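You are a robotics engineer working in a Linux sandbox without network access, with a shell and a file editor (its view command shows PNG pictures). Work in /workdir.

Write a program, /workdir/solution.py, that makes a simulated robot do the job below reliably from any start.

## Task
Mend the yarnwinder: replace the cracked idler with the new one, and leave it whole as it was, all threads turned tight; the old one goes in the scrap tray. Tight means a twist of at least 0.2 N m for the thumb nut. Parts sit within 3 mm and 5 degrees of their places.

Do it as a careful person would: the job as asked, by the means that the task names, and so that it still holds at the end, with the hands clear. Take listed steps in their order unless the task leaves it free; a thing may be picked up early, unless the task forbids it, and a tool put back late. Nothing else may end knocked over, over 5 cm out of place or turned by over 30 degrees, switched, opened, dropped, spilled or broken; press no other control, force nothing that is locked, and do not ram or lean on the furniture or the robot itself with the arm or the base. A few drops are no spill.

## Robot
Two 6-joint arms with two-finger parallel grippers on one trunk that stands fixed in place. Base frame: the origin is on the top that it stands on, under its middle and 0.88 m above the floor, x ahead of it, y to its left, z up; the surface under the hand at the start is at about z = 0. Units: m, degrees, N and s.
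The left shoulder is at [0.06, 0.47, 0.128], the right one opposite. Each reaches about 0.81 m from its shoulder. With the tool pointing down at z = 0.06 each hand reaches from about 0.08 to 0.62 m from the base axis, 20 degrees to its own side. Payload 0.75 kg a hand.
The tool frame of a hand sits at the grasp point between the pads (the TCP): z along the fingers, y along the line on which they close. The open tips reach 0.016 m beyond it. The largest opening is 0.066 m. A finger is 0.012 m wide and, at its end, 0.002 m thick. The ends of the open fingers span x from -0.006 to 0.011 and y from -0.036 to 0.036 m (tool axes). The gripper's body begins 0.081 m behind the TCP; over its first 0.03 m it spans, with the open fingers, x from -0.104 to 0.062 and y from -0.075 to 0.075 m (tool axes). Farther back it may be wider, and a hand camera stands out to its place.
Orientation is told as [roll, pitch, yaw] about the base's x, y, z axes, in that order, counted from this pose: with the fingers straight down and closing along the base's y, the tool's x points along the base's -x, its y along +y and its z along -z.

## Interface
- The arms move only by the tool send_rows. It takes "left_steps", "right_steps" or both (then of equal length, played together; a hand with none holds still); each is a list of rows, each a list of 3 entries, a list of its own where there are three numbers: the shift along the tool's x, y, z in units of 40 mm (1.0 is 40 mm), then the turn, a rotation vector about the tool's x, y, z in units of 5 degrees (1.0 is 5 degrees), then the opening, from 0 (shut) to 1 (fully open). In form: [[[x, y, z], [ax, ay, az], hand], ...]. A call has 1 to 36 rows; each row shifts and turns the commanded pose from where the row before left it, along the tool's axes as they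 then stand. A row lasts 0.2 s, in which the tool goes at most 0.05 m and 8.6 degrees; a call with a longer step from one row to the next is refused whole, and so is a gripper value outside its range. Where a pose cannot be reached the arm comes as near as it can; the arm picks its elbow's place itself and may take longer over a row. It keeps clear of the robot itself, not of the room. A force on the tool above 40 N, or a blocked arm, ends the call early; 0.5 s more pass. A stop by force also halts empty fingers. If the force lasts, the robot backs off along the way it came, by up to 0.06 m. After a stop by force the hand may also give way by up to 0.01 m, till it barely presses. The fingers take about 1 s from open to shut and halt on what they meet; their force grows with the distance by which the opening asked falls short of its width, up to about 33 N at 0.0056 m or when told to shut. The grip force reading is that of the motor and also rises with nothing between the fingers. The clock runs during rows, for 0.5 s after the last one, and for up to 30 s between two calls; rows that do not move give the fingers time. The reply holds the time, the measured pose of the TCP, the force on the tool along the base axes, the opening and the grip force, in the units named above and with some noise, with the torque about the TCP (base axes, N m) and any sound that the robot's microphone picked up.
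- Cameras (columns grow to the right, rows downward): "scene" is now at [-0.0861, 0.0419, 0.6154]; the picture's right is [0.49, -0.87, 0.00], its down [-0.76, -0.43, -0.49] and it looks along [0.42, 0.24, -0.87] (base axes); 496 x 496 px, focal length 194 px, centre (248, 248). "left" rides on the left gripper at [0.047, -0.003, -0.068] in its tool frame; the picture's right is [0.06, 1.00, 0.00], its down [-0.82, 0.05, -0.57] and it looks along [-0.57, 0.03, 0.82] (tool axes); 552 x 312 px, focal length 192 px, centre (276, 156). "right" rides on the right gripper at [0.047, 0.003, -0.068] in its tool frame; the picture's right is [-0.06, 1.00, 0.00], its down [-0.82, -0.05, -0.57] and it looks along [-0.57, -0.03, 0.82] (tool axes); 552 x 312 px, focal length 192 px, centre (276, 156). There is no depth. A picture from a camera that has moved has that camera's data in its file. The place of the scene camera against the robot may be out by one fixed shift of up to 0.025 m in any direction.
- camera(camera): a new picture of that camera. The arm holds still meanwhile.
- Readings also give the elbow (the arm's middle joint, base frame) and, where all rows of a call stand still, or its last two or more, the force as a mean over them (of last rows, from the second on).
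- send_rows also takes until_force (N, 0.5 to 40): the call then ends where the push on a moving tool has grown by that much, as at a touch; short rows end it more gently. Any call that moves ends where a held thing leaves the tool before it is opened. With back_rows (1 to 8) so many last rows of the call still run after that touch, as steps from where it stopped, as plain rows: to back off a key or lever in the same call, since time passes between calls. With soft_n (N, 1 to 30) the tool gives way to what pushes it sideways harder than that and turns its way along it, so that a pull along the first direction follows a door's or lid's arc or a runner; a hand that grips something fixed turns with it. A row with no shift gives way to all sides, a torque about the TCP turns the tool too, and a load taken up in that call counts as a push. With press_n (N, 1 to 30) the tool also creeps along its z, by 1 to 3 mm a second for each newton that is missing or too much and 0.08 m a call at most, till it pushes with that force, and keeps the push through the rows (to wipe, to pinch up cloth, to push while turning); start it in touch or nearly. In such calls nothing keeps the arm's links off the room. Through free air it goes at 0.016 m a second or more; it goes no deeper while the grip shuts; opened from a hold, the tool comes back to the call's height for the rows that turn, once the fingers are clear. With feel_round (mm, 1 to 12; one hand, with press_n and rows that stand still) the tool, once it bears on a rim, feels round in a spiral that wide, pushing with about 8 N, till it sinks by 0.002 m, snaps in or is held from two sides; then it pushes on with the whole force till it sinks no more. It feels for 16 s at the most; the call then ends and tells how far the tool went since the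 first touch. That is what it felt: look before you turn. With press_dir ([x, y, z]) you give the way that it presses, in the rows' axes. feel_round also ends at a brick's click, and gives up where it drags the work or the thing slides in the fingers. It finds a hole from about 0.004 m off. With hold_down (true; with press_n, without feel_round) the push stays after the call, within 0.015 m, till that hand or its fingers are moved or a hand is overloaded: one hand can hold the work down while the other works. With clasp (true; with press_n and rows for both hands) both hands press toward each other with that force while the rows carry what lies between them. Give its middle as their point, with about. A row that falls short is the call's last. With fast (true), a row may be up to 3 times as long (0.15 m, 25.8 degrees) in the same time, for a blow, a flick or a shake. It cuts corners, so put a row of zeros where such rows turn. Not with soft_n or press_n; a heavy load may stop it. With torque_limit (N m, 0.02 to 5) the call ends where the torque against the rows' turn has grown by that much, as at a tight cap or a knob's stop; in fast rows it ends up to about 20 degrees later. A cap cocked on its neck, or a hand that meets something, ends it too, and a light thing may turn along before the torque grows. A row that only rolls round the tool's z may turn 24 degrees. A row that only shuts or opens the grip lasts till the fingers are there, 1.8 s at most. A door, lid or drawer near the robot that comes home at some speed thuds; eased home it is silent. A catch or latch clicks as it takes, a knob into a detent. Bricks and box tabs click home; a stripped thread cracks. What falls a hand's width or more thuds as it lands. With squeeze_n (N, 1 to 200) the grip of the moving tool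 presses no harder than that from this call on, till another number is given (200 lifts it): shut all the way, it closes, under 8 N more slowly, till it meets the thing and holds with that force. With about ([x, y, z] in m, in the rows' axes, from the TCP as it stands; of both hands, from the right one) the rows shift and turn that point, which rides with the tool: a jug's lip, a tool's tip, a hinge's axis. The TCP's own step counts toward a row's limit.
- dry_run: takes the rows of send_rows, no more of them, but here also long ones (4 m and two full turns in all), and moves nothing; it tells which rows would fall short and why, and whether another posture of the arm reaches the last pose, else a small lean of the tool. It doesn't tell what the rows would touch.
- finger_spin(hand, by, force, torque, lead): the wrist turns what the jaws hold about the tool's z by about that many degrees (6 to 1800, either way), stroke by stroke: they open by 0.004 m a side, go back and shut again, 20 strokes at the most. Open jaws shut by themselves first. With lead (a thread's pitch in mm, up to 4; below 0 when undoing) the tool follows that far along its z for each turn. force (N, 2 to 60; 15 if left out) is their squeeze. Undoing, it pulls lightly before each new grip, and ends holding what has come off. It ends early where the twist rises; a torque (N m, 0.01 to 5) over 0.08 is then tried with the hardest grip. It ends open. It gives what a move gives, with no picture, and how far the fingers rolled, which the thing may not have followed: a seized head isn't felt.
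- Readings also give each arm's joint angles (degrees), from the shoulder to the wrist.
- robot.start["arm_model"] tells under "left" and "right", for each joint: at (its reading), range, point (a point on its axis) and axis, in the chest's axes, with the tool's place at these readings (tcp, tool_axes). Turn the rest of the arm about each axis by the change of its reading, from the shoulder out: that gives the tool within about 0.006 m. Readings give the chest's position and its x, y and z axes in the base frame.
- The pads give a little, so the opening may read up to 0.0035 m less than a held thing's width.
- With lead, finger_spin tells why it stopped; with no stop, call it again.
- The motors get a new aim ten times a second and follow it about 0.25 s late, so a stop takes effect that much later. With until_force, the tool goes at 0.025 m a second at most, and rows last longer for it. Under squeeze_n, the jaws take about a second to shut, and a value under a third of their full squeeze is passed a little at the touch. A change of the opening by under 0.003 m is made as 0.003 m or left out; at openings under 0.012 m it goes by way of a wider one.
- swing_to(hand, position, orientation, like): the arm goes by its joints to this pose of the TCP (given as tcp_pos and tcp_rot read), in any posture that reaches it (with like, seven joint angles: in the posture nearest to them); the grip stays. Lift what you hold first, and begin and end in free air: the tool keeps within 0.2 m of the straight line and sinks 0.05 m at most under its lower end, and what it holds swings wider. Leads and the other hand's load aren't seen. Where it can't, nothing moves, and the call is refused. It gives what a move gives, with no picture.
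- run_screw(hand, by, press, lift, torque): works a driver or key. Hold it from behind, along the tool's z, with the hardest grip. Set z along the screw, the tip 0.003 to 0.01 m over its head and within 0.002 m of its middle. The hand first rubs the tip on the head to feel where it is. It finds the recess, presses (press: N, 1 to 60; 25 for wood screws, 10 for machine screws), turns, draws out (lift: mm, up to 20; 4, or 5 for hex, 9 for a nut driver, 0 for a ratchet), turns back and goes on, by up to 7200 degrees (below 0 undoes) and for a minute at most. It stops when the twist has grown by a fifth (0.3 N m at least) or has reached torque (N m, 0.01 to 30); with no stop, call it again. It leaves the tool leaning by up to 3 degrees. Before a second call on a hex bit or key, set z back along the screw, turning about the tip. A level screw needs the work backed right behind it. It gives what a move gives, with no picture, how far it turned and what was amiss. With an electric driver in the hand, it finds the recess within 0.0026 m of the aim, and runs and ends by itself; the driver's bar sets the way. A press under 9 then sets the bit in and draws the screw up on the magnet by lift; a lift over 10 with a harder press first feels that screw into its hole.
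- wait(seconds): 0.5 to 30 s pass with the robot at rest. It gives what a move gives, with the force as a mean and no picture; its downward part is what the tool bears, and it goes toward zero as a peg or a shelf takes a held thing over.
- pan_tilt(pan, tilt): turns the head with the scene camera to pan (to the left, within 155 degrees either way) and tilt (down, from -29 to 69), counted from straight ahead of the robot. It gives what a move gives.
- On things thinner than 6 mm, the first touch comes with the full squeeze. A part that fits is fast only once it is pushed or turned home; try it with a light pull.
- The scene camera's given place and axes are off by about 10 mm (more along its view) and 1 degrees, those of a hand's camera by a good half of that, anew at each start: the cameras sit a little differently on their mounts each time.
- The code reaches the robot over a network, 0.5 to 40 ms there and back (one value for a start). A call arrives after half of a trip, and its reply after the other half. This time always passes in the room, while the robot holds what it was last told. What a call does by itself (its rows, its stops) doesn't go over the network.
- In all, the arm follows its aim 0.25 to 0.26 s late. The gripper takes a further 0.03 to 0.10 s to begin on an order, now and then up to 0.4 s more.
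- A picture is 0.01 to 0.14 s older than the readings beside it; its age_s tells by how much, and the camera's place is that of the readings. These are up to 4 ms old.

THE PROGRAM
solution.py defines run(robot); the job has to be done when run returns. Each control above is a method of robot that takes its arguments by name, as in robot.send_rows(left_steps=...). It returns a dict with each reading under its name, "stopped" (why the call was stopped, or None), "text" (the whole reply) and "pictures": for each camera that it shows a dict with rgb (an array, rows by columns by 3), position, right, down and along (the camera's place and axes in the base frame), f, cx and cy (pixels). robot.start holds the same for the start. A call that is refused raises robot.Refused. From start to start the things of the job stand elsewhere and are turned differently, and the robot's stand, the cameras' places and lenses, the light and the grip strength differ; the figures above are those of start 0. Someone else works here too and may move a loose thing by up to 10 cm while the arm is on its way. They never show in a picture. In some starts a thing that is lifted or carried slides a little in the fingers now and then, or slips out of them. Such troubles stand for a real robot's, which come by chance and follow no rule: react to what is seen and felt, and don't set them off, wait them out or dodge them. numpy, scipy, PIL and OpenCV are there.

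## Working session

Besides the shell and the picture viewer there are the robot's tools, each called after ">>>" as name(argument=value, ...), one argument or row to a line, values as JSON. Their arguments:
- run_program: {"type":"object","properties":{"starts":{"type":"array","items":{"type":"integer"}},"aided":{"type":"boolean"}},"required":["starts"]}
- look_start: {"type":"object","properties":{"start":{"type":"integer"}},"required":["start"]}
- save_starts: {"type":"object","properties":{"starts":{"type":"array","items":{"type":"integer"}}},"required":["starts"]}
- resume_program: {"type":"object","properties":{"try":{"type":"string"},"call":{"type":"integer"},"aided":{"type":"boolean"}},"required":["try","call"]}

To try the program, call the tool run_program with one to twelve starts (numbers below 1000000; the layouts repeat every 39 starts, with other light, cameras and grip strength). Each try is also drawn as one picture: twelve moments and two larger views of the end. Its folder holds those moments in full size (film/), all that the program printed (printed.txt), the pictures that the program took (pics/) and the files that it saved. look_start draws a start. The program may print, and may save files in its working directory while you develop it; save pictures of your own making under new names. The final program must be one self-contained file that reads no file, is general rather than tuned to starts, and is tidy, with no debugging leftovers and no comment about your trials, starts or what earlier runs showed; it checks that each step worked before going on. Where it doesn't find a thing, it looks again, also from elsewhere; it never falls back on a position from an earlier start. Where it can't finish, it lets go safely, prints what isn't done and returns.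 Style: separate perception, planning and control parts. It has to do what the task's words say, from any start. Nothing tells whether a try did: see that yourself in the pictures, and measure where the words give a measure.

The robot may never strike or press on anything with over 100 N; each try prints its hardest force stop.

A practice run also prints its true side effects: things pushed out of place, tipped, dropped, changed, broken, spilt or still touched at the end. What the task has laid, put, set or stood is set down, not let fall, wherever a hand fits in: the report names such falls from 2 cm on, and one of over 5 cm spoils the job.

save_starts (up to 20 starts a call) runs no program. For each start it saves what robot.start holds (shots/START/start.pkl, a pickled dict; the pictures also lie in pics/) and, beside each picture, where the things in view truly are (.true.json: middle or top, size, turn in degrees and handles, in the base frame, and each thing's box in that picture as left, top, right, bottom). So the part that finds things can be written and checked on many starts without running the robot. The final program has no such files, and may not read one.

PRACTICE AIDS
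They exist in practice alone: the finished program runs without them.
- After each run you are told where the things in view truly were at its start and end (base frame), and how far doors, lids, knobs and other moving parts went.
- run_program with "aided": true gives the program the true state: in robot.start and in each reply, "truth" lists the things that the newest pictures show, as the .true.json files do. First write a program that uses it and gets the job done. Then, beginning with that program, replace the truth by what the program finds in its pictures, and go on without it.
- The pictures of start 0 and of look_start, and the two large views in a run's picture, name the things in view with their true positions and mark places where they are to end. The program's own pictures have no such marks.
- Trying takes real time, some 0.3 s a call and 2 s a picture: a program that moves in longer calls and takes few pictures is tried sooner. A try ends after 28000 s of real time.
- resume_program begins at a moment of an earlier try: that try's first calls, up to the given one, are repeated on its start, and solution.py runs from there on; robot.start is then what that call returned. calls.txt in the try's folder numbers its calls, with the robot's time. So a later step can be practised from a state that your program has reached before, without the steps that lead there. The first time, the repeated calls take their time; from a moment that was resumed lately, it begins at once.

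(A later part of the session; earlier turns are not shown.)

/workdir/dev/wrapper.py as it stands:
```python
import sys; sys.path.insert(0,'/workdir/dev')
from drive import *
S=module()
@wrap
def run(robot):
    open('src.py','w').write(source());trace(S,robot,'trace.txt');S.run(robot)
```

>>> run_program(
  starts=[63,64,65,66,67,68,69,70,71,72,73,74],
  aided=false,
)

```text
start 63: the program ran to its end; ended at 672 s after 335 calls; force stops 0; side effects: none; picture: runs/037_start63/film.png
truly, at the start (base frame, m): yarnwinder base middle [0.243, 0.101, 0.059], turned -115.0 degrees; drive wheel middle [0.271, 0.161, 0.043], turned -115.0 degrees; new idler middle [0.213, 0.318, 0.008], turned -110.0 degrees; wheel cover middle [0.25, 0.116, 0.051], turned -115.0 degrees; thumb nut middle [0.248, 0.111, 0.062], turned -115.0 degrees; winder crank middle [0.281, 0.182, 0.087], turned -115.0 degrees; winding cone middle [0.228, 0.069, 0.099], turned -115.0 degrees; cracked idler middle [0.248, 0.111, 0.035], turned -115.0 degrees; scrap tray top [0.32, 0.318, 0.004], turned -89.0 degrees; bag sealer plug middle [0.393, -0.57, 0.085], turned -90.0 degrees; kitchen scale tare button middle [0.214, -0.425, 0.019], slid to -0.0 (shut 0.0, open 0.002); stapler arm middle [0.25, 0.499, 0.041], turned to -0.0 degrees (shut 0.0, open 9.0); kitchen scale middle [0.3, -0.37, 0.009], turned -90.0 degrees; stapler middle [0.25, 0.5, 0.016], turned -90.0 degrees; scrap tray middle [0.32, 0.318, 0.014], turned -89.0 degrees; bag sealer cord middle [0.256, -0.704, 0.007]
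truly, at the end (base frame, m): yarnwinder base middle [0.244, 0.101, 0.059], turned -115.0 degrees; wheel cover middle [0.251, 0.116, 0.05], turned -115.0 degrees; thumb nut middle [0.248, 0.111, 0.062], turned 64.0 degrees; winder crank middle [0.281, 0.182, 0.087], turned -114.0 degrees; winding cone middle [0.228, 0.069, 0.099], turned -112.0 degrees; cracked idler middle [0.321, 0.317, 0.012], turned 1.0 degrees; scrap tray top [0.321, 0.317, 0.004], turned -89.0 degrees; scrap tray middle [0.321, 0.317, 0.014], turned -89.0 degrees; yarnwinder leaflet middle [0.53, 0.145, 0.133], turned -90.0 degrees; bag sealer plug middle [0.393, -0.57, 0.085], turned -90.0 degrees; kitchen scale tare button middle [0.214, -0.425, 0.019], slid to -0.0 (shut 0.0, open 0.002); kitchen scale middle [0.3, -0.37, 0.009], turned -90.0 degrees; stapler arm middle [0.25, 0.499, 0.041], turned to -0.0 degrees (shut 0.0, open 9.0); stapler middle [0.25, 0.5, 0.016], turned -90.0 degrees; bag sealer cord middle [0.256, -0.704, 0.007]; mount board card middle [0.45, 0.52, 0.002], turned -90.0 degrees
truly, parts that move: kitchen scale tare button slides from 0 (shut) to 2 (open) mm: -0 at the start, -0 to -0 on the way, -0 at the end; stapler arm turns from 0 (shut) to 9 (open) degrees: -0 at the start, -0 to -0 on the way, -0 at the end
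The nut is tight at a reading of 0.48 N m.
The yarnwinder is mended.

start 64: the program ran to its end; ended at 724 s after 382 calls; force stops 0; side effects: none; picture: runs/037_start64/film.png
truly, at the start (base frame, m): yarnwinder base middle [0.153, 0.12, 0.059], turned -94.0 degrees; new idler middle [0.237, 0.367, 0.008], turned -92.0 degrees; wheel cover middle [0.154, 0.136, 0.051], turned -94.0 degrees; thumb nut middle [0.154, 0.131, 0.062], turned -94.0 degrees; winder crank middle [0.159, 0.208, 0.087], turned -94.0 degrees; winding cone middle [0.151, 0.084, 0.099], turned -94.0 degrees; scrap tray top [0.344, 0.354, 0.004], turned 168.0 degrees; bag sealer plug middle [0.393, -0.52, 0.085], turned -90.0 degrees; stapler arm middle [0.25, 0.549, 0.041], turned to -0.0 degrees (shut 0.0, open 9.0); kitchen scale tare button middle [0.214, -0.375, 0.019], slid to -0.0 (shut 0.0, open 0.002); kitchen scale middle [0.3, -0.32, 0.009], turned -90.0 degrees; stapler middle [0.25, 0.55, 0.016], turned -90.0 degrees; scrap tray middle [0.344, 0.354, 0.014], turned 168.0 degrees; bag sealer cord middle [0.256, -0.654, 0.007]; mount board card middle [0.45, 0.57, 0.002], turned -90.0 degrees; paste pot middle [0.51, 0.45, 0.015], turned -90.0 degrees
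truly, at the end (base frame, m): yarnwinder base middle [0.153, 0.121, 0.059], turned -94.0 degrees; wheel cover middle [0.154, 0.137, 0.05], turned -94.0 degrees; thumb nut middle [0.154, 0.131, 0.062], turned 40.0 degrees; winder crank middle [0.159, 0.209, 0.087], turned -94.0 degrees; winding cone middle [0.15, 0.085, 0.099], turned -92.0 degrees; cracked idler middle [0.344, 0.354, 0.012], turned -101.0 degrees; scrap tray top [0.344, 0.354, 0.004], turned 168.0 degrees; bag sealer plug middle [0.393, -0.52, 0.085], turned -90.0 degrees; scrap tray middle [0.344, 0.354, 0.014], turned 168.0 degrees; kitchen scale tare button middle [0.214, -0.375, 0.019], slid to -0.0 (shut 0.0, open 0.002); kitchen scale middle [0.3, -0.32, 0.009], turned -90.0 degrees; stapler arm middle [0.25, 0.549, 0.041], turned to -0.0 degrees (shut 0.0, open 9.0); stapler middle [0.25, 0.55, 0.016], turned -90.0 degrees; bag sealer cord middle [0.256, -0.654, 0.007]; yarnwinder leaflet middle [0.53, 0.195, 0.133], turned -90.0 degrees; carded fat quarter middle [0.25, -0.09, 0.008], turned 0.0 degrees
truly, parts that move: stapler arm turns from 0 (shut) to 9 (open) degrees: -0 at the start, -0 to -0 on the way, -0 at the end; kitchen scale tare button slides from 0 (shut) to 2 (open) mm: -0 at the start, -0 to -0 on the way, -0 at the end
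Beginning anew, because the nut is not where it was.
The nut is tight at a reading of 0.53 N m.
The yarnwinder is mended.

start 65: the program ran to its end; ended at 688 s after 359 calls; force stops 0; side effects: none; picture: runs/037_start65/film.png
truly, at the start (base frame, m): yarnwinder base middle [0.279, 0.062, 0.059], turned -55.0 degrees; drive wheel middle [0.242, 0.116, 0.043], turned -55.0 degrees; new idler middle [0.228, 0.333, 0.008], turned -100.0 degrees; wheel cover middle [0.27, 0.075, 0.051], turned -55.0 degrees; thumb nut middle [0.273, 0.071, 0.062], turned -55.0 degrees; winder crank middle [0.228, 0.135, 0.087], turned -55.0 degrees; winding cone middle [0.3, 0.033, 0.099], turned -55.0 degrees; scrap tray top [0.333, 0.299, 0.004], turned -77.0 degrees; bag sealer plug middle [0.393, -0.57, 0.085], turned -90.0 degrees; kitchen scale tare button middle [0.214, -0.425, 0.019], slid to -0.0 (shut 0.0, open 0.002); kitchen scale middle [0.3, -0.37, 0.009], turned -90.0 degrees; scrap tray middle [0.333, 0.299, 0.014], turned -77.0 degrees; stapler arm middle [0.25, 0.499, 0.041], turned to -0.0 degrees (shut 0.0, open 9.0); stapler middle [0.25, 0.5, 0.016], turned -90.0 degrees; yarnwinder leaflet middle [0.53, 0.145, 0.133], turned -90.0 degrees; bag sealer cord middle [0.256, -0.704, 0.007]
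truly, at the end (base frame, m): yarnwinder base middle [0.279, 0.063, 0.059], turned -55.0 degrees; wheel cover middle [0.27, 0.075, 0.05], turned -55.0 degrees; thumb nut middle [0.273, 0.071, 0.062], turned 43.0 degrees; winder crank middle [0.229, 0.135, 0.087], turned -57.0 degrees; winding cone middle [0.3, 0.033, 0.099], turned -57.0 degrees; cracked idler middle [0.336, 0.298, 0.012], turned 14.0 degrees; scrap tray top [0.335, 0.298, 0.004], turned -77.0 degrees; bag sealer plug middle [0.393, -0.57, 0.085], turned -90.0 degrees; scrap tray middle [0.335, 0.298, 0.014], turned -77.0 degrees; kitchen scale tare button middle [0.214, -0.425, 0.019], slid to -0.0 (shut 0.0, open 0.002); kitchen scale middle [0.3, -0.37, 0.009], turned -90.0 degrees; yarnwinder leaflet middle [0.53, 0.145, 0.133], turned -90.0 degrees; carded fat quarter middle [0.25, -0.14, 0.008], turned 0.0 degrees; stapler arm middle [0.25, 0.499, 0.041], turned to -0.0 degrees (shut 0.0, open 9.0); stapler middle [0.25, 0.5, 0.016], turned -90.0 degrees; bag sealer cord middle [0.256, -0.704, 0.007]
truly, parts that move: kitchen scale tare button slides from 0 (shut) to 2 (open) mm: -0 at the start, -0 to -0 on the way, -0 at the end; stapler arm turns from 0 (shut) to 9 (open) degrees: -0 at the start, -0 to -0 on the way, -0 at the end
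The nut is tight at a reading of 0.45 N m.
The yarnwinder is mended.

start 66: the program ran to its end; ended at 644 s after 324 calls; force stops 0; side effects: none; picture: runs/037_start66/film.png
truly, at the start (base frame, m): yarnwinder base middle [0.303, 0.065, 0.059], turned -58.0 degrees; new idler middle [0.208, 0.344, 0.008], turned -108.0 degrees; wheel cover middle [0.294, 0.078, 0.051], turned -58.0 degrees; thumb nut middle [0.297, 0.073, 0.062], turned -58.0 degrees; winder crank middle [0.256, 0.14, 0.087], turned -58.0 degrees; winding cone middle [0.322, 0.034, 0.099], turned -58.0 degrees; scrap tray top [0.359, 0.341, 0.004], turned -81.0 degrees; paste pot middle [0.51, 0.4, 0.015], turned -90.0 degrees; scrap tray middle [0.359, 0.341, 0.014], turned -81.0 degrees; bag sealer plug middle [0.393, -0.57, 0.085], turned -90.0 degrees; mount board card middle [0.45, 0.52, 0.002], turned -90.0 degrees; stapler arm middle [0.25, 0.499, 0.041], turned to -0.0 degrees (shut 0.0, open 9.0); stapler middle [0.25, 0.5, 0.016], turned -90.0 degrees; yarnwinder leaflet middle [0.53, 0.145, 0.133], turned -90.0 degrees; kitchen scale middle [0.3, -0.37, 0.009], turned -90.0 degrees; pattern weight middle [0.62, 0.47, 0.023], turned 90.0 degrees
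truly, at the end (base frame, m): yarnwinder base middle [0.303, 0.065, 0.059], turned -58.0 degrees; wheel cover middle [0.294, 0.079, 0.05], turned -58.0 degrees; thumb nut middle [0.297, 0.074, 0.062], turned 66.0 degrees; winder crank middle [0.255, 0.14, 0.087], turned -58.0 degrees; winding cone middle [0.322, 0.035, 0.099], turned -58.0 degrees; cracked idler middle [0.359, 0.341, 0.012], turned 10.0 degrees; scrap tray top [0.359, 0.341, 0.004], turned -81.0 degrees; bag sealer plug middle [0.393, -0.57, 0.085], turned -90.0 degrees; scrap tray middle [0.359, 0.341, 0.014], turned -81.0 degrees; yarnwinder leaflet middle [0.53, 0.145, 0.133], turned -90.0 degrees; kitchen scale middle [0.3, -0.37, 0.009], turned -90.0 degrees; carded fat quarter middle [0.25, -0.14, 0.008], turned 0.0 degrees; stapler arm middle [0.25, 0.499, 0.041], turned to -0.0 degrees (shut 0.0, open 9.0); stapler middle [0.25, 0.5, 0.016], turned -90.0 degrees; bag sealer cord middle [0.256, -0.704, 0.007]; weaving frame base middle [0.554, -0.434, 0.053], turned -87.0 degrees
truly, parts that move: stapler arm turns from 0 (shut) to 9 (open) degrees: -0 at the start, -0 to -0 on the way, -0 at the end; kitchen scale tare button slides from 0 (shut) to 2 (open) mm: -0 at the start, -0 to -0 on the way, -0 at the end
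The nut is tight at a reading of 0.50 N m.
The yarnwinder is mended.

start 67: the program ran to its end; ended at 736 s after 391 calls; force stops 0; side effects: none; picture: runs/037_start67/film.png
truly, at the start (base frame, m): yarnwinder base middle [0.134, 0.101, 0.059], turned -83.0 degrees; new idler middle [0.242, 0.3, 0.008], turned -105.0 degrees; wheel cover middle [0.132, 0.117, 0.051], turned -83.0 degrees; thumb nut middle [0.133, 0.111, 0.062], turned -83.0 degrees; winder crank middle [0.124, 0.189, 0.087], turned -83.0 degrees; winding cone middle [0.138, 0.065, 0.099], turned -83.0 degrees; scrap tray top [0.363, 0.257, 0.004], turned -12.0 degrees; bag sealer plug middle [0.393, -0.57, 0.085], turned -90.0 degrees; kitchen scale tare button middle [0.214, -0.425, 0.019], slid to -0.0 (shut 0.0, open 0.002); kitchen scale middle [0.3, -0.37, 0.009], turned -90.0 degrees; scrap tray middle [0.363, 0.257, 0.014], turned -12.0 degrees; stapler arm middle [0.25, 0.499, 0.041], turned to -0.0 degrees (shut 0.0, open 9.0); stapler middle [0.25, 0.5, 0.016], turned -90.0 degrees; yarnwinder leaflet middle [0.53, 0.145, 0.133], turned -90.0 degrees; bag sealer cord middle [0.256, -0.704, 0.007]; paste pot middle [0.51, 0.4, 0.015], turned -90.0 degrees
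truly, at the end (base frame, m): yarnwinder base middle [0.134, 0.101, 0.059], turned -83.0 degrees; wheel cover middle [0.133, 0.117, 0.05], turned -83.0 degrees; thumb nut middle [0.133, 0.112, 0.062], turned -6.0 degrees; winder crank middle [0.124, 0.19, 0.087], turned -83.0 degrees; winding cone middle [0.138, 0.065, 0.099], turned -82.0 degrees; cracked idler middle [0.366, 0.258, 0.012], turned -117.0 degrees; scrap tray top [0.365, 0.256, 0.004], turned -12.0 degrees; bag sealer plug middle [0.393, -0.57, 0.085], turned -90.0 degrees; kitchen scale tare button middle [0.214, -0.425, 0.019], slid to -0.0 (shut 0.0, open 0.002); scrap tray middle [0.365, 0.256, 0.014], turned -12.0 degrees; kitchen scale middle [0.3, -0.37, 0.009], turned -90.0 degrees; stapler arm middle [0.25, 0.499, 0.041], turned to -0.0 degrees (shut 0.0, open 9.0); stapler middle [0.25, 0.5, 0.016], turned -90.0 degrees; bag sealer cord middle [0.256, -0.704, 0.007]; weaving frame base middle [0.557, -0.423, 0.053], turned -95.0 degrees; carded fat quarter middle [0.25, -0.14, 0.008], turned 0.0 degrees
truly, parts that move: kitchen scale tare button slides from 0 (shut) to 2 (open) mm: -0 at the start, -0 to -0 on the way, -0 at the end; stapler arm turns from 0 (shut) to 9 (open) degrees: -0 at the start, -0 to -0 on the way, -0 at the end
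The nut is tight at a reading of 0.59 N m.
The yarnwinder is mended.

start 68: the program ran to its end; ended at 742 s after 405 calls; force stops 0; side effects: none; picture: runs/037_start68/film.png
truly, at the start (base frame, m): yarnwinder base middle [0.291, 0.044, 0.059], turned -87.0 degrees; drive wheel middle [0.287, 0.11, 0.043], turned -87.0 degrees; new idler middle [0.211, 0.262, 0.008], turned -64.0 degrees; wheel cover middle [0.29, 0.06, 0.051], turned -87.0 degrees; thumb nut middle [0.29, 0.055, 0.062], turned -87.0 degrees; winder crank middle [0.286, 0.133, 0.087], turned -87.0 degrees; winding cone middle [0.293, 0.008, 0.099], turned -87.0 degrees; cracked idler middle [0.29, 0.055, 0.035], turned -87.0 degrees; scrap tray top [0.337, 0.272, 0.004], turned -82.0 degrees; scrap tray middle [0.337, 0.272, 0.014], turned -82.0 degrees; yarnwinder leaflet middle [0.53, 0.095, 0.133], turned -90.0 degrees; carded fat quarter middle [0.25, -0.19, 0.008], turned 0.0 degrees; rolled tape measure middle [0.39, -0.2, 0.009], turned 90.0 degrees; paste pot middle [0.51, 0.35, 0.015], turned -90.0 degrees; stapler arm middle [0.25, 0.449, 0.041], turned to -0.0 degrees (shut 0.0, open 9.0); stapler middle [0.25, 0.45, 0.016], turned -90.0 degrees
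truly, at the end (base frame, m): yarnwinder base middle [0.29, 0.045, 0.059], turned -87.0 degrees; drive wheel middle [0.286, 0.11, 0.043], turned -87.0 degrees; wheel cover middle [0.289, 0.06, 0.05], turned -87.0 degrees; thumb nut middle [0.29, 0.055, 0.062], turned -32.0 degrees; winder crank middle [0.285, 0.133, 0.087], turned -87.0 degrees; winding cone middle [0.292, 0.009, 0.099], turned -86.0 degrees; cracked idler middle [0.337, 0.273, 0.012], turned 8.0 degrees; scrap tray top [0.338, 0.271, 0.004], turned -82.0 degrees; scrap tray middle [0.338, 0.271, 0.014], turned -82.0 degrees; yarnwinder leaflet middle [0.53, 0.095, 0.133], turned -90.0 degrees; kitchen scale middle [0.3, -0.42, 0.009], turned -90.0 degrees; kitchen scale tare button middle [0.214, -0.475, 0.019], slid to -0.0 (shut 0.0, open 0.002); bag sealer plug middle [0.393, -0.62, 0.085], turned -90.0 degrees; stapler arm middle [0.25, 0.449, 0.041], turned to -0.0 degrees (shut 0.0, open 9.0); stapler middle [0.25, 0.45, 0.016], turned -90.0 degrees; paste pot middle [0.51, 0.35, 0.015], turned -90.0 degrees
truly, parts that move: stapler arm turns from 0 (shut) to 9 (open) degrees: -0 at the start, -0 to -0 on the way, -0 at the end; kitchen scale tare button slides from 0 (shut) to 2 (open) mm: -0 at the start, -0 to -0 on the way, -0 at the end
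The nut is tight at a reading of 0.53 N m.
The yarnwinder is mended.

start 69: the program ran to its end; ended at 718 s after 362 calls; force stops 0; side effects: none; picture: runs/037_start69/film.png
truly, at the start (base frame, m): yarnwinder base middle [0.158, 0.056, 0.059], turned -88.0 degrees; new idler middle [0.263, 0.33, 0.008], turned -85.0 degrees; wheel cover middle [0.158, 0.071, 0.051], turned -88.0 degrees; thumb nut middle [0.158, 0.066, 0.062], turned -88.0 degrees; winder crank middle [0.155, 0.144, 0.087], turned -88.0 degrees; winding cone middle [0.16, 0.019, 0.099], turned -88.0 degrees; scrap tray top [0.354, 0.313, 0.004], turned 88.0 degrees; bag sealer plug middle [0.393, -0.57, 0.085], turned -90.0 degrees; kitchen scale tare button middle [0.214, -0.425, 0.019], slid to -0.0 (shut 0.0, open 0.002); kitchen scale middle [0.3, -0.37, 0.009], turned -90.0 degrees; stapler arm middle [0.25, 0.499, 0.041], turned to -0.0 degrees (shut 0.0, open 9.0); scrap tray middle [0.354, 0.313, 0.014], turned 88.0 degrees; stapler middle [0.25, 0.5, 0.016], turned -90.0 degrees; bag sealer cord middle [0.256, -0.704, 0.007]; weaving frame base middle [0.557, -0.418, 0.053], turned -93.0 degrees; paste pot middle [0.51, 0.4, 0.015], turned -90.0 degrees
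truly, at the end (base frame, m): yarnwinder base middle [0.158, 0.055, 0.059], turned -88.0 degrees; wheel cover middle [0.157, 0.072, 0.05], turned -88.0 degrees; thumb nut middle [0.158, 0.066, 0.062], turned 67.0 degrees; winder crank middle [0.155, 0.145, 0.087], turned -88.0 degrees; winding cone middle [0.16, 0.019, 0.099], turned -89.0 degrees; cracked idler middle [0.355, 0.314, 0.012], turned -167.0 degrees; bag sealer plug middle [0.393, -0.57, 0.085], turned -90.0 degrees; kitchen scale tare button middle [0.214, -0.425, 0.019], slid to -0.0 (shut 0.0, open 0.002); scrap tray middle [0.354, 0.313, 0.014], turned 88.0 degrees; kitchen scale middle [0.3, -0.37, 0.009], turned -90.0 degrees; stapler arm middle [0.25, 0.499, 0.041], turned to -0.0 degrees (shut 0.0, open 9.0); stapler middle [0.25, 0.5, 0.016], turned -90.0 degrees; carded fat quarter middle [0.25, -0.14, 0.008], turned 0.0 degrees; yarnwinder leaflet middle [0.53, 0.145, 0.133], turned -90.0 degrees; bag sealer cord middle [0.256, -0.704, 0.007]; weaving frame base middle [0.557, -0.418, 0.053], turned -93.0 degrees
truly, parts that move: kitchen scale tare button slides from 0 (shut) to 2 (open) mm: -0 at the start, -0 to -0 on the way, -0 at the end; stapler arm turns from 0 (shut) to 9 (open) degrees: -0 at the start, -0 to -0 on the way, -0 at the end
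The nut is tight at a reading of 0.45 N m.
The yarnwinder is mended.

start 70: the program ran to its end; ended at 439 s after 118 calls; force stops 0; side effects: none; picture: runs/037_start70/film.png
truly, at the start (base frame, m): yarnwinder base middle [0.182, 0.103, 0.059], turned -47.0 degrees; new idler middle [0.26, 0.282, 0.008], turned -124.0 degrees; wheel cover middle [0.171, 0.115, 0.051], turned -47.0 degrees; thumb nut middle [0.174, 0.111, 0.062], turned -47.0 degrees; winder crank middle [0.121, 0.168, 0.087], turned -47.0 degrees; winding cone middle [0.206, 0.077, 0.099], turned -47.0 degrees; scrap tray top [0.359, 0.303, 0.004], turned -99.0 degrees; stapler arm middle [0.25, 0.499, 0.041], turned to -0.0 degrees (shut 0.0, open 9.0); bag sealer plug middle [0.393, -0.57, 0.085], turned -90.0 degrees; stapler middle [0.25, 0.5, 0.016], turned -90.0 degrees; kitchen scale middle [0.3, -0.37, 0.009], turned -90.0 degrees; mount board card middle [0.45, 0.52, 0.002], turned -90.0 degrees; scrap tray middle [0.359, 0.303, 0.014], turned -99.0 degrees; paste pot middle [0.51, 0.4, 0.015], turned -90.0 degrees; ink pad middle [0.3, 0.71, 0.008], turned -90.0 degrees; repair ticket middle [0.43, 0.71, 0.001], turned -90.0 degrees
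truly, at the end (base frame, m): yarnwinder base middle [0.182, 0.103, 0.059], turned -47.0 degrees; new idler middle [0.26, 0.282, 0.008], turned -124.0 degrees; wheel cover middle [0.171, 0.115, 0.051], turned -47.0 degrees; thumb nut middle [0.174, 0.111, 0.063], turned -85.0 degrees; winder crank middle [0.121, 0.168, 0.087], turned -47.0 degrees; winding cone middle [0.206, 0.077, 0.099], turned -47.0 degrees; scrap tray top [0.359, 0.303, 0.004], turned -99.0 degrees; bag sealer plug middle [0.393, -0.57, 0.085], turned -90.0 degrees; kitchen scale middle [0.3, -0.37, 0.009], turned -90.0 degrees; scrap tray middle [0.359, 0.303, 0.014], turned -99.0 degrees; carded fat quarter middle [0.25, -0.14, 0.008], turned 0.0 degrees; yarnwinder leaflet middle [0.53, 0.145, 0.133], turned -90.0 degrees; bag sealer cord middle [0.256, -0.704, 0.007]; weaving frame base middle [0.548, -0.455, 0.053], turned -85.0 degrees; rolled tape measure middle [0.39, -0.15, 0.009], turned 90.0 degrees; stapler arm middle [0.25, 0.499, 0.041], turned to -0.0 degrees (shut 0.0, open 9.0)
truly, parts that move: stapler arm turns from 0 (shut) to 9 (open) degrees: -0 at the start, -0 to -0 on the way, -0 at the end
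Stopped, because the nut does not come off. Not done: remove nut, park works, remove old idler, fit new idler, refit works, set crank, refit nut, scrap old idler, set crank

start 71: the program ran to its end; ended at 733 s after 401 calls; force stops 0; side effects: none; picture: runs/037_start71/film.png
truly, at the start (base frame, m): yarnwinder base middle [0.29, 0.114, 0.059], turned -55.0 degrees; new idler middle [0.212, 0.336, 0.008], turned -90.0 degrees; wheel cover middle [0.281, 0.127, 0.051], turned -55.0 degrees; thumb nut middle [0.285, 0.122, 0.062], turned -55.0 degrees; winder crank middle [0.24, 0.186, 0.087], turned -55.0 degrees; winding cone middle [0.311, 0.084, 0.099], turned -55.0 degrees; scrap tray top [0.355, 0.315, 0.004], turned -111.0 degrees; bag sealer plug middle [0.393, -0.52, 0.085], turned -90.0 degrees; kitchen scale tare button middle [0.214, -0.375, 0.019], slid to -0.0 (shut 0.0, open 0.002); kitchen scale middle [0.3, -0.32, 0.009], turned -90.0 degrees; scrap tray middle [0.355, 0.315, 0.014], turned -111.0 degrees; bag sealer cord middle [0.256, -0.654, 0.007]; stapler arm middle [0.25, 0.549, 0.041], turned to -0.0 degrees (shut 0.0, open 9.0); stapler middle [0.25, 0.55, 0.016], turned -90.0 degrees; yarnwinder leaflet middle [0.53, 0.195, 0.133], turned -90.0 degrees; weaving frame base middle [0.547, -0.373, 0.053], turned -89.0 degrees
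truly, at the end (base frame, m): yarnwinder base middle [0.29, 0.114, 0.059], turned -55.0 degrees; wheel cover middle [0.281, 0.128, 0.05], turned -55.0 degrees; thumb nut middle [0.284, 0.122, 0.062], turned 107.0 degrees; winder crank middle [0.239, 0.187, 0.087], turned -54.0 degrees; winding cone middle [0.311, 0.084, 0.099], turned -56.0 degrees; cracked idler middle [0.355, 0.316, 0.012], turned 9.0 degrees; scrap tray top [0.357, 0.314, 0.004], turned -111.0 degrees; bag sealer plug middle [0.393, -0.52, 0.085], turned -90.0 degrees; scrap tray middle [0.357, 0.314, 0.014], turned -111.0 degrees; yarnwinder leaflet middle [0.53, 0.195, 0.133], turned -90.0 degrees; kitchen scale tare button middle [0.214, -0.375, 0.019], slid to -0.0 (shut 0.0, open 0.002); kitchen scale middle [0.3, -0.32, 0.009], turned -90.0 degrees; bag sealer cord middle [0.256, -0.654, 0.007]; carded fat quarter middle [0.25, -0.09, 0.008], turned 0.0 degrees; stapler arm middle [0.25, 0.549, 0.041], turned to -0.0 degrees (shut 0.0, open 9.0); stapler middle [0.25, 0.55, 0.016], turned -90.0 degrees
truly, parts that move: kitchen scale tare button slides from 0 (shut) to 2 (open) mm: -0 at the start, -0 to -0 on the way, -0 at the end; stapler arm turns from 0 (shut) to 9 (open) degrees: -0 at the start, -0 to -0 on the way, -0 at the end; bag sealer arm turns from 20 (shut) to 0 (open) degrees: 20 at the start, 20 to 20 on the way, 20 at the end
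The nut is tight at a reading of 0.46 N m.
The yarnwinder is mended.

start 72: the program ran to its end; ended at 424 s after 195 calls; force stops 0; side effects: none; picture: runs/037_start72/film.png
truly, at the start (base frame, m): yarnwinder base middle [0.227, 0.139, 0.059], turned -111.0 degrees; new idler middle [0.152, 0.367, 0.008], turned -80.0 degrees; wheel cover middle [0.233, 0.154, 0.051], turned -111.0 degrees; thumb nut middle [0.231, 0.149, 0.062], turned -111.0 degrees; winder crank middle [0.259, 0.222, 0.087], turned -111.0 degrees; winding cone middle [0.214, 0.105, 0.099], turned -111.0 degrees; scrap tray top [0.304, 0.362, 0.004], turned -175.0 degrees; bag sealer plug middle [0.343, -0.52, 0.085], turned -90.0 degrees; scrap tray middle [0.304, 0.362, 0.014], turned -175.0 degrees; kitchen scale tare button middle [0.164, -0.375, 0.019], slid to -0.0 (shut 0.0, open 0.002); stapler arm middle [0.2, 0.549, 0.041], turned to -0.0 degrees (shut 0.0, open 9.0); kitchen scale middle [0.25, -0.32, 0.009], turned -90.0 degrees; yarnwinder leaflet middle [0.48, 0.195, 0.133], turned -90.0 degrees; stapler middle [0.2, 0.55, 0.016], turned -90.0 degrees; paste pot middle [0.46, 0.45, 0.015], turned -90.0 degrees; weaving frame base middle [0.494, -0.385, 0.053], turned -94.0 degrees
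truly, at the end (base frame, m): yarnwinder base middle [0.228, 0.138, 0.059], turned -111.0 degrees; drive wheel middle [0.27, 0.336, 0.044], turned 25.0 degrees; new idler middle [0.152, 0.367, 0.008], turned -80.0 degrees; wheel cover middle [0.315, 0.357, 0.049], turned 25.0 degrees; thumb nut middle [0.105, 0.201, 0.007], turned 41.0 degrees; winder crank middle [0.25, 0.326, 0.088], turned 25.0 degrees; winding cone middle [0.368, 0.379, 0.099], turned 26.0 degrees; cracked idler middle [0.334, 0.071, 0.008], turned -25.0 degrees; bag sealer plug middle [0.343, -0.52, 0.085], turned -90.0 degrees; stapler arm middle [0.2, 0.549, 0.041], turned to -0.0 degrees (shut 0.0, open 9.0); scrap tray middle [0.304, 0.362, 0.014], turned -175.0 degrees; stapler middle [0.2, 0.55, 0.016], turned -90.0 degrees; kitchen scale tare button middle [0.164, -0.375, 0.019], slid to -0.0 (shut 0.0, open 0.002); kitchen scale middle [0.25, -0.32, 0.009], turned -90.0 degrees; weaving frame base middle [0.494, -0.385, 0.053], turned -94.0 degrees; bag sealer cord middle [0.206, -0.654, 0.007]
truly, parts that move: kitchen scale tare button slides from 0 (shut) to 2 (open) mm: -0 at the start, -0 to -0 on the way, -0 at the end; stapler arm turns from 0 (shut) to 9 (open) degrees: -0 at the start, -0 to -0 on the way, -0 at the end
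Beginning anew, because the arm was stopped: a pose was out of reach.
Beginning anew, because the arm was stopped: a pose was out of reach.
Beginning anew, because the arm was stopped: a pose was out of reach.
Beginning anew, because the arm was stopped: a pose was out of reach.
Beginning anew, because the arm was stopped: a pose was out of reach.
Beginning anew, because the arm was stopped: a pose was out of reach.
Stopped, because it went wrong again and again. Not done: fit new idler, refit works, set crank, refit nut, scrap old idler, set crank

start 73: the program ran to its end; ended at 691 s after 362 calls; force stops 0; side effects: none; picture: runs/037_start73/film.png
truly, at the start (base frame, m): yarnwinder base middle [0.164, 0.066, 0.059], turned -96.0 degrees; new idler middle [0.225, 0.287, 0.008], turned -107.0 degrees; wheel cover middle [0.166, 0.082, 0.051], turned -96.0 degrees; thumb nut middle [0.166, 0.076, 0.062], turned -96.0 degrees; winder crank middle [0.174, 0.154, 0.087], turned -96.0 degrees; winding cone middle [0.16, 0.03, 0.099], turned -96.0 degrees; scrap tray top [0.342, 0.27, 0.004], turned 146.0 degrees; bag sealer plug middle [0.393, -0.57, 0.085], turned -90.0 degrees; kitchen scale tare button middle [0.214, -0.425, 0.019], slid to -0.0 (shut 0.0, open 0.002); kitchen scale middle [0.3, -0.37, 0.009], turned -90.0 degrees; scrap tray middle [0.342, 0.27, 0.014], turned 146.0 degrees; stapler arm middle [0.25, 0.499, 0.041], turned to -0.0 degrees (shut 0.0, open 9.0); stapler middle [0.25, 0.5, 0.016], turned -90.0 degrees; yarnwinder leaflet middle [0.53, 0.145, 0.133], turned -90.0 degrees; bag sealer cord middle [0.256, -0.704, 0.007]; weaving frame base middle [0.554, -0.453, 0.053], turned -91.0 degrees
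truly, at the end (base frame, m): yarnwinder base middle [0.165, 0.066, 0.059], turned -97.0 degrees; wheel cover middle [0.167, 0.081, 0.05], turned -97.0 degrees; thumb nut middle [0.166, 0.076, 0.062], turned -145.0 degrees; winder crank middle [0.175, 0.153, 0.087], turned -96.0 degrees; winding cone middle [0.161, 0.03, 0.099], turned -94.0 degrees; cracked idler middle [0.343, 0.269, 0.012], turned -139.0 degrees; scrap tray top [0.343, 0.269, 0.004], turned 146.0 degrees; bag sealer plug middle [0.393, -0.57, 0.085], turned -90.0 degrees; scrap tray middle [0.343, 0.269, 0.014], turned 146.0 degrees; kitchen scale tare button middle [0.214, -0.425, 0.019], slid to -0.0 (shut 0.0, open 0.002); kitchen scale middle [0.3, -0.37, 0.009], turned -90.0 degrees; stapler arm middle [0.25, 0.499, 0.041], turned to -0.0 degrees (shut 0.0, open 9.0); yarnwinder leaflet middle [0.53, 0.145, 0.133], turned -90.0 degrees; stapler middle [0.25, 0.5, 0.016], turned -90.0 degrees; carded fat quarter middle [0.25, -0.14, 0.008], turned 0.0 degrees; bag sealer cord middle [0.256, -0.704, 0.007]
truly, parts that move: kitchen scale tare button slides from 0 (shut) to 2 (open) mm: -0 at the start, -0 to -0 on the way, -0 at the end; stapler arm turns from 0 (shut) to 9 (open) degrees: -0 at the start, -0 to -0 on the way, -0 at the end
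The nut is tight at a reading of 0.58 N m.
The yarnwinder is mended.

start 74: the program ran to its end; ended at 745 s after 392 calls; force stops 0; side effects: none; picture: runs/037_start74/film.png
truly, at the start (base frame, m): yarnwinder base middle [0.273, 0.042, 0.059], turned -111.0 degrees; drive wheel middle [0.296, 0.103, 0.043], turned -111.0 degrees; new idler middle [0.219, 0.29, 0.008], turned -117.0 degrees; wheel cover middle [0.278, 0.057, 0.051], turned -111.0 degrees; thumb nut middle [0.276, 0.051, 0.062], turned -111.0 degrees; winder crank middle [0.304, 0.124, 0.087], turned -111.0 degrees; winding cone middle [0.26, 0.008, 0.099], turned -111.0 degrees; cracked idler middle [0.276, 0.051, 0.035], turned -111.0 degrees; scrap tray top [0.365, 0.256, 0.004], turned -80.0 degrees; carded fat quarter middle [0.25, -0.19, 0.008], turned 0.0 degrees; yarnwinder leaflet middle [0.53, 0.095, 0.133], turned -90.0 degrees; scrap tray middle [0.365, 0.256, 0.014], turned -80.0 degrees; rolled tape measure middle [0.39, -0.2, 0.009], turned 90.0 degrees; stapler arm middle [0.25, 0.449, 0.041], turned to -0.0 degrees (shut 0.0, open 9.0); stapler middle [0.25, 0.45, 0.016], turned -90.0 degrees; paste pot middle [0.51, 0.35, 0.015], turned -90.0 degrees
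truly, at the end (base frame, m): yarnwinder base middle [0.274, 0.04, 0.059], turned -111.0 degrees; wheel cover middle [0.28, 0.056, 0.05], turned -111.0 degrees; thumb nut middle [0.278, 0.05, 0.062], turned 63.0 degrees; winder crank middle [0.306, 0.123, 0.087], turned -111.0 degrees; winding cone middle [0.261, 0.007, 0.099], turned -113.0 degrees; cracked idler middle [0.35, 0.255, 0.012], turned 23.0 degrees; scrap tray top [0.358, 0.252, 0.004], turned -81.0 degrees; scrap tray middle [0.358, 0.252, 0.014], turned -81.0 degrees; yarnwinder leaflet middle [0.53, 0.095, 0.133], turned -90.0 degrees; kitchen scale middle [0.3, -0.42, 0.009], turned -90.0 degrees; bag sealer plug middle [0.393, -0.62, 0.085], turned -90.0 degrees; kitchen scale tare button middle [0.214, -0.475, 0.019], slid to -0.0 (shut 0.0, open 0.002); paste pot middle [0.51, 0.35, 0.015], turned -90.0 degrees; stapler arm middle [0.25, 0.449, 0.041], turned to -0.0 degrees (shut 0.0, open 9.0); stapler middle [0.25, 0.45, 0.016], turned -90.0 degrees; carded fat quarter middle [0.25, -0.19, 0.008], turned 0.0 degrees
truly, parts that move: stapler arm turns from 0 (shut) to 9 (open) degrees: -0 at the start, -0 to -0 on the way, -0 at the end; kitchen scale tare button slides from 0 (shut) to 2 (open) mm: -0 at the start, -0 to -0 on the way, -0 at the end
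The nut is tight at a reading of 0.48 N m.
Beginning anew, because the tray is not where it was.
The yarnwinder is mended.
```

```bash
cd /workdir; ls runs/037_start70 runs/037_start70/pics | head -60; cat runs/037_start70/calls.txt | cut -c1-200 | head -70
```

```text
runs/037_start70:
calls.txt
film
film.png
pics
printed.txt
solution.py

runs/037_start70/pics:
000_left.json
000_left.png
000_right.json
000_right.png
000_scene.json
000_scene.png
004_left.json
004_left.png
006_left.json
006_left.png
009_left.json
009_left.png
011_left.json
011_left.png
015_left.json
015_left.png
018_left.json
018_left.png
020_left.json
020_left.png
024_left.json
024_left.png
028_left.json
028_left.png
039_left.json
039_left.png
048_left.json
048_left.png
058_left.json
058_left.png
067_left.json
067_left.png
076_left.json
076_left.png
085_left.json
085_left.png
093_left.json
093_left.png
105_left.json
105_left.png
114_left.json
114_left.png
122_left.json
122_left.png
134_left.json
134_left.png
141_left.json
141_left.png
1 18.8 s swing_to
2 19.6 s send_rows
3 19.6 s camera
4 23.2 s send_rows
5 23.3 s camera
6 27.6 s send_rows
7 27.6 s camera
8 30.0 s send_rows
9 30.0 s camera
10 35.0 s send_rows
11 37.1 s send_rows
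12 37.1 s camera
13 41.1 s send_rows
14 41.1 s camera
15 45.4 s send_rows
16 45.4 s camera
17 47.4 s send_rows
18 49.2 s send_rows
19 49.2 s camera
20 50.2 s send_rows
21 50.9 s send_rows
22 52.3 s send_rows
23 52.3 s camera
24 53.3 s send_rows
25 54.2 s send_rows
26 54.9 s send_rows
27 55.6 s send_rows
28 70.2 s send_rows
29 82.7 s send_rows
30 83.4 s send_rows
31 83.4 s camera
32 84.5 s send_rows
33 85.2 s send_rows
34 86.0 s send_rows
35 100.1 s send_rows
36 113.9 s send_rows
37 114.7 s send_rows
38 114.7 s camera
39 115.8 s send_rows
40 116.5 s send_rows
41 117.2 s send_rows
42 118.0 s send_rows
43 132.1 s send_rows
44 145.7 s send_rows
45 146.4 s send_rows
46 146.4 s camera
47 147.4 s send_rows
48 148.3 s send_rows
49 149.2 s send_rows
50 163.3 s send_rows
51 177.0 s send_rows
52 177.8 s send_rows
53 177.8 s camera
54 178.9 s send_rows
55 179.7 s send_rows
56 180.4 s send_rows
57 195.8 s send_rows
58 208.6 s send_rows
59 209.3 s send_rows
60 209.3 s camera
61 210.4 s send_rows
62 211.1 s send_rows
63 211.9 s send_rows
64 226.2 s send_rows
65 240.5 s send_rows
66 241.2 s send_rows
67 241.3 s camera
68 242.3 s send_rows
69 243.1 s send_rows
70 243.8 s send_rows
```

View /workdir/runs/037_start70/film.png

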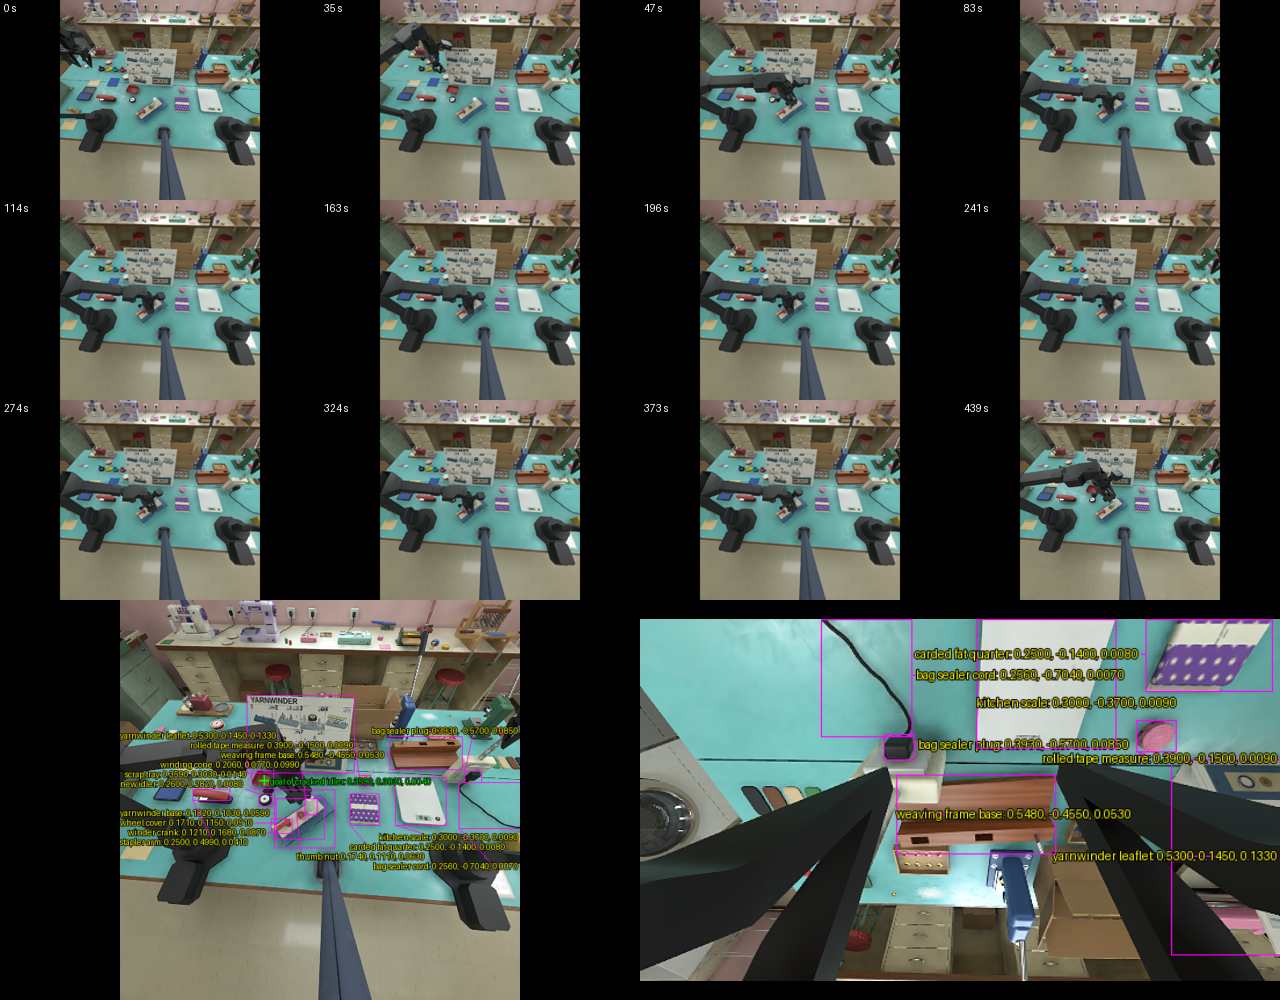

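```bash
cd /workdir && cp dev/wrapper.py solution.py
```

```text
(no output)
```

>>> run_program(
  starts=[70,64,74],
  aided=true,
)

```text
start 70: the program ran to its end; ended at 444 s after 124 calls; force stops 0; side effects: none; picture: runs/038_start70/film.png
truly, at the start (base frame, m): yarnwinder base middle [0.182, 0.103, 0.059], turned -47.0 degrees; new idler middle [0.26, 0.282, 0.008], turned -124.0 degrees; wheel cover middle [0.171, 0.115, 0.051], turned -47.0 degrees; thumb nut middle [0.174, 0.111, 0.062], turned -47.0 degrees; winder crank middle [0.121, 0.168, 0.087], turned -47.0 degrees; winding cone middle [0.206, 0.077, 0.099], turned -47.0 degrees; scrap tray top [0.359, 0.303, 0.004], turned -99.0 degrees; stapler arm middle [0.25, 0.499, 0.041], turned to -0.0 degrees (shut 0.0, open 9.0); bag sealer plug middle [0.393, -0.57, 0.085], turned -90.0 degrees; stapler middle [0.25, 0.5, 0.016], turned -90.0 degrees; kitchen scale middle [0.3, -0.37, 0.009], turned -90.0 degrees; mount board card middle [0.45, 0.52, 0.002], turned -90.0 degrees; scrap tray middle [0.359, 0.303, 0.014], turned -99.0 degrees; paste pot middle [0.51, 0.4, 0.015], turned -90.0 degrees; ink pad middle [0.3, 0.71, 0.008], turned -90.0 degrees; repair ticket middle [0.43, 0.71, 0.001], turned -90.0 degrees
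truly, at the end (base frame, m): yarnwinder base middle [0.182, 0.103, 0.059], turned -47.0 degrees; new idler middle [0.26, 0.282, 0.008], turned -124.0 degrees; wheel cover middle [0.171, 0.115, 0.051], turned -47.0 degrees; thumb nut middle [0.174, 0.111, 0.062], turned 35.0 degrees; winder crank middle [0.121, 0.168, 0.087], turned -47.0 degrees; winding cone middle [0.206, 0.077, 0.099], turned -47.0 degrees; scrap tray top [0.359, 0.303, 0.004], turned -99.0 degrees; bag sealer plug middle [0.393, -0.57, 0.085], turned -90.0 degrees; kitchen scale middle [0.3, -0.37, 0.009], turned -90.0 degrees; scrap tray middle [0.359, 0.303, 0.014], turned -99.0 degrees; carded fat quarter middle [0.25, -0.14, 0.008], turned 0.0 degrees; yarnwinder leaflet middle [0.53, 0.145, 0.133], turned -90.0 degrees; bag sealer cord middle [0.256, -0.704, 0.007]; weaving frame base middle [0.548, -0.455, 0.053], turned -85.0 degrees; rolled tape measure middle [0.39, -0.15, 0.009], turned 90.0 degrees; stapler arm middle [0.25, 0.499, 0.041], turned to -0.0 degrees (shut 0.0, open 9.0)
truly, parts that move: stapler arm turns from 0 (shut) to 9 (open) degrees: -0 at the start, -0 to -0 on the way, -0 at the end
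[123] Stopped, because the nut does not come off. Not done: remove nut, park works, remove old idler, fit new idler, refit works, set crank, refit nut, scrap old idler, set crank

start 64: the program ran to its end; ended at 793 s after 407 calls; force stops 0; side effects: none; picture: runs/038_start64/film.png
truly, at the start (base frame, m): yarnwinder base middle [0.153, 0.12, 0.059], turned -94.0 degrees; new idler middle [0.237, 0.367, 0.008], turned -92.0 degrees; wheel cover middle [0.154, 0.136, 0.051], turned -94.0 degrees; thumb nut middle [0.154, 0.131, 0.062], turned -94.0 degrees; winder crank middle [0.159, 0.208, 0.087], turned -94.0 degrees; winding cone middle [0.151, 0.084, 0.099], turned -94.0 degrees; scrap tray top [0.344, 0.354, 0.004], turned 168.0 degrees; bag sealer plug middle [0.393, -0.52, 0.085], turned -90.0 degrees; stapler arm middle [0.25, 0.549, 0.041], turned to -0.0 degrees (shut 0.0, open 9.0); kitchen scale tare button middle [0.214, -0.375, 0.019], slid to -0.0 (shut 0.0, open 0.002); kitchen scale middle [0.3, -0.32, 0.009], turned -90.0 degrees; stapler middle [0.25, 0.55, 0.016], turned -90.0 degrees; scrap tray middle [0.344, 0.354, 0.014], turned 168.0 degrees; bag sealer cord middle [0.256, -0.654, 0.007]; mount board card middle [0.45, 0.57, 0.002], turned -90.0 degrees; paste pot middle [0.51, 0.45, 0.015], turned -90.0 degrees
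truly, at the end (base frame, m): yarnwinder base middle [0.158, 0.074, 0.059], turned -99.0 degrees; wheel cover middle [0.161, 0.09, 0.05], turned -98.0 degrees; thumb nut middle [0.16, 0.084, 0.062], turned 29.0 degrees; winder crank middle [0.171, 0.162, 0.087], turned -97.0 degrees; winding cone middle [0.153, 0.039, 0.099], turned -90.0 degrees; bag sealer plug middle [0.393, -0.52, 0.085], turned -90.0 degrees; scrap tray middle [0.346, 0.352, 0.014], turned 168.0 degrees; kitchen scale tare button middle [0.214, -0.375, 0.019], slid to -0.0 (shut 0.0, open 0.002); kitchen scale middle [0.3, -0.32, 0.009], turned -90.0 degrees; yarnwinder leaflet middle [0.53, 0.195, 0.133], turned -90.0 degrees; carded fat quarter middle [0.253, -0.102, 0.008], turned 6.0 degrees; bag sealer cord middle [0.256, -0.654, 0.007]; stapler arm middle [0.25, 0.549, 0.041], turned to -0.0 degrees (shut 0.0, open 9.0); stapler middle [0.25, 0.55, 0.016], turned -90.0 degrees; weaving frame base middle [0.558, -0.378, 0.053], turned -86.0 degrees; rolled tape measure middle [0.39, -0.1, 0.009], turned 90.0 degrees
truly, parts that move: stapler arm turns from 0 (shut) to 9 (open) degrees: -0 at the start, -0 to -0 on the way, -0 at the end; kitchen scale tare button slides from 0 (shut) to 2 (open) mm: -0 at the start, -0 to -0 on the way, -0 at the end
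[321] Beginning anew, because the arm was stopped: stopped in row 32 (left hand): the held thing left the tool; the commanded pose is now the measured one.
[346] Beginning anew, because the base is not where it was.
[356] Beginning anew, because the base is not where it was.
[377] The nut is tight at a reading of 0.52 N m.
[406] The yarnwinder is mended.

start 74: the program ran to its end; ended at 756 s after 417 calls; force stops 0; side effects: none; picture: runs/038_start74/film.png
truly, at the start (base frame, m): yarnwinder base middle [0.273, 0.042, 0.059], turned -111.0 degrees; drive wheel middle [0.296, 0.103, 0.043], turned -111.0 degrees; new idler middle [0.219, 0.29, 0.008], turned -117.0 degrees; wheel cover middle [0.278, 0.057, 0.051], turned -111.0 degrees; thumb nut middle [0.276, 0.051, 0.062], turned -111.0 degrees; winder crank middle [0.304, 0.124, 0.087], turned -111.0 degrees; winding cone middle [0.26, 0.008, 0.099], turned -111.0 degrees; cracked idler middle [0.276, 0.051, 0.035], turned -111.0 degrees; scrap tray top [0.365, 0.256, 0.004], turned -80.0 degrees; carded fat quarter middle [0.25, -0.19, 0.008], turned 0.0 degrees; yarnwinder leaflet middle [0.53, 0.095, 0.133], turned -90.0 degrees; scrap tray middle [0.365, 0.256, 0.014], turned -80.0 degrees; rolled tape measure middle [0.39, -0.2, 0.009], turned 90.0 degrees; stapler arm middle [0.25, 0.449, 0.041], turned to -0.0 degrees (shut 0.0, open 9.0); stapler middle [0.25, 0.45, 0.016], turned -90.0 degrees; paste pot middle [0.51, 0.35, 0.015], turned -90.0 degrees
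truly, at the end (base frame, m): yarnwinder base middle [0.27, 0.045, 0.059], turned -111.0 degrees; wheel cover middle [0.276, 0.059, 0.05], turned -111.0 degrees; thumb nut middle [0.273, 0.055, 0.062], turned -121.0 degrees; winder crank middle [0.301, 0.127, 0.087], turned -109.0 degrees; winding cone middle [0.257, 0.011, 0.099], turned -109.0 degrees; cracked idler middle [0.366, 0.255, 0.012], turned 40.0 degrees; scrap tray top [0.366, 0.255, 0.004], turned -80.0 degrees; scrap tray middle [0.366, 0.255, 0.014], turned -80.0 degrees; yarnwinder leaflet middle [0.53, 0.095, 0.133], turned -90.0 degrees; kitchen scale middle [0.3, -0.42, 0.009], turned -90.0 degrees; bag sealer plug middle [0.393, -0.62, 0.085], turned -90.0 degrees; kitchen scale tare button middle [0.214, -0.475, 0.019], slid to -0.0 (shut 0.0, open 0.002); paste pot middle [0.51, 0.35, 0.015], turned -90.0 degrees; stapler arm middle [0.25, 0.449, 0.041], turned to -0.0 degrees (shut 0.0, open 9.0); stapler middle [0.25, 0.45, 0.016], turned -90.0 degrees; carded fat quarter middle [0.25, -0.19, 0.008], turned 0.0 degrees
truly, parts that move: stapler arm turns from 0 (shut) to 9 (open) degrees: -0 at the start, -0 to -0 on the way, -0 at the end; kitchen scale tare button slides from 0 (shut) to 2 (open) mm: -0 at the start, -0 to -0 on the way, -0 at the end
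[385] The nut is tight at a reading of 0.57 N m.
[416] The yarnwinder is mended.
```

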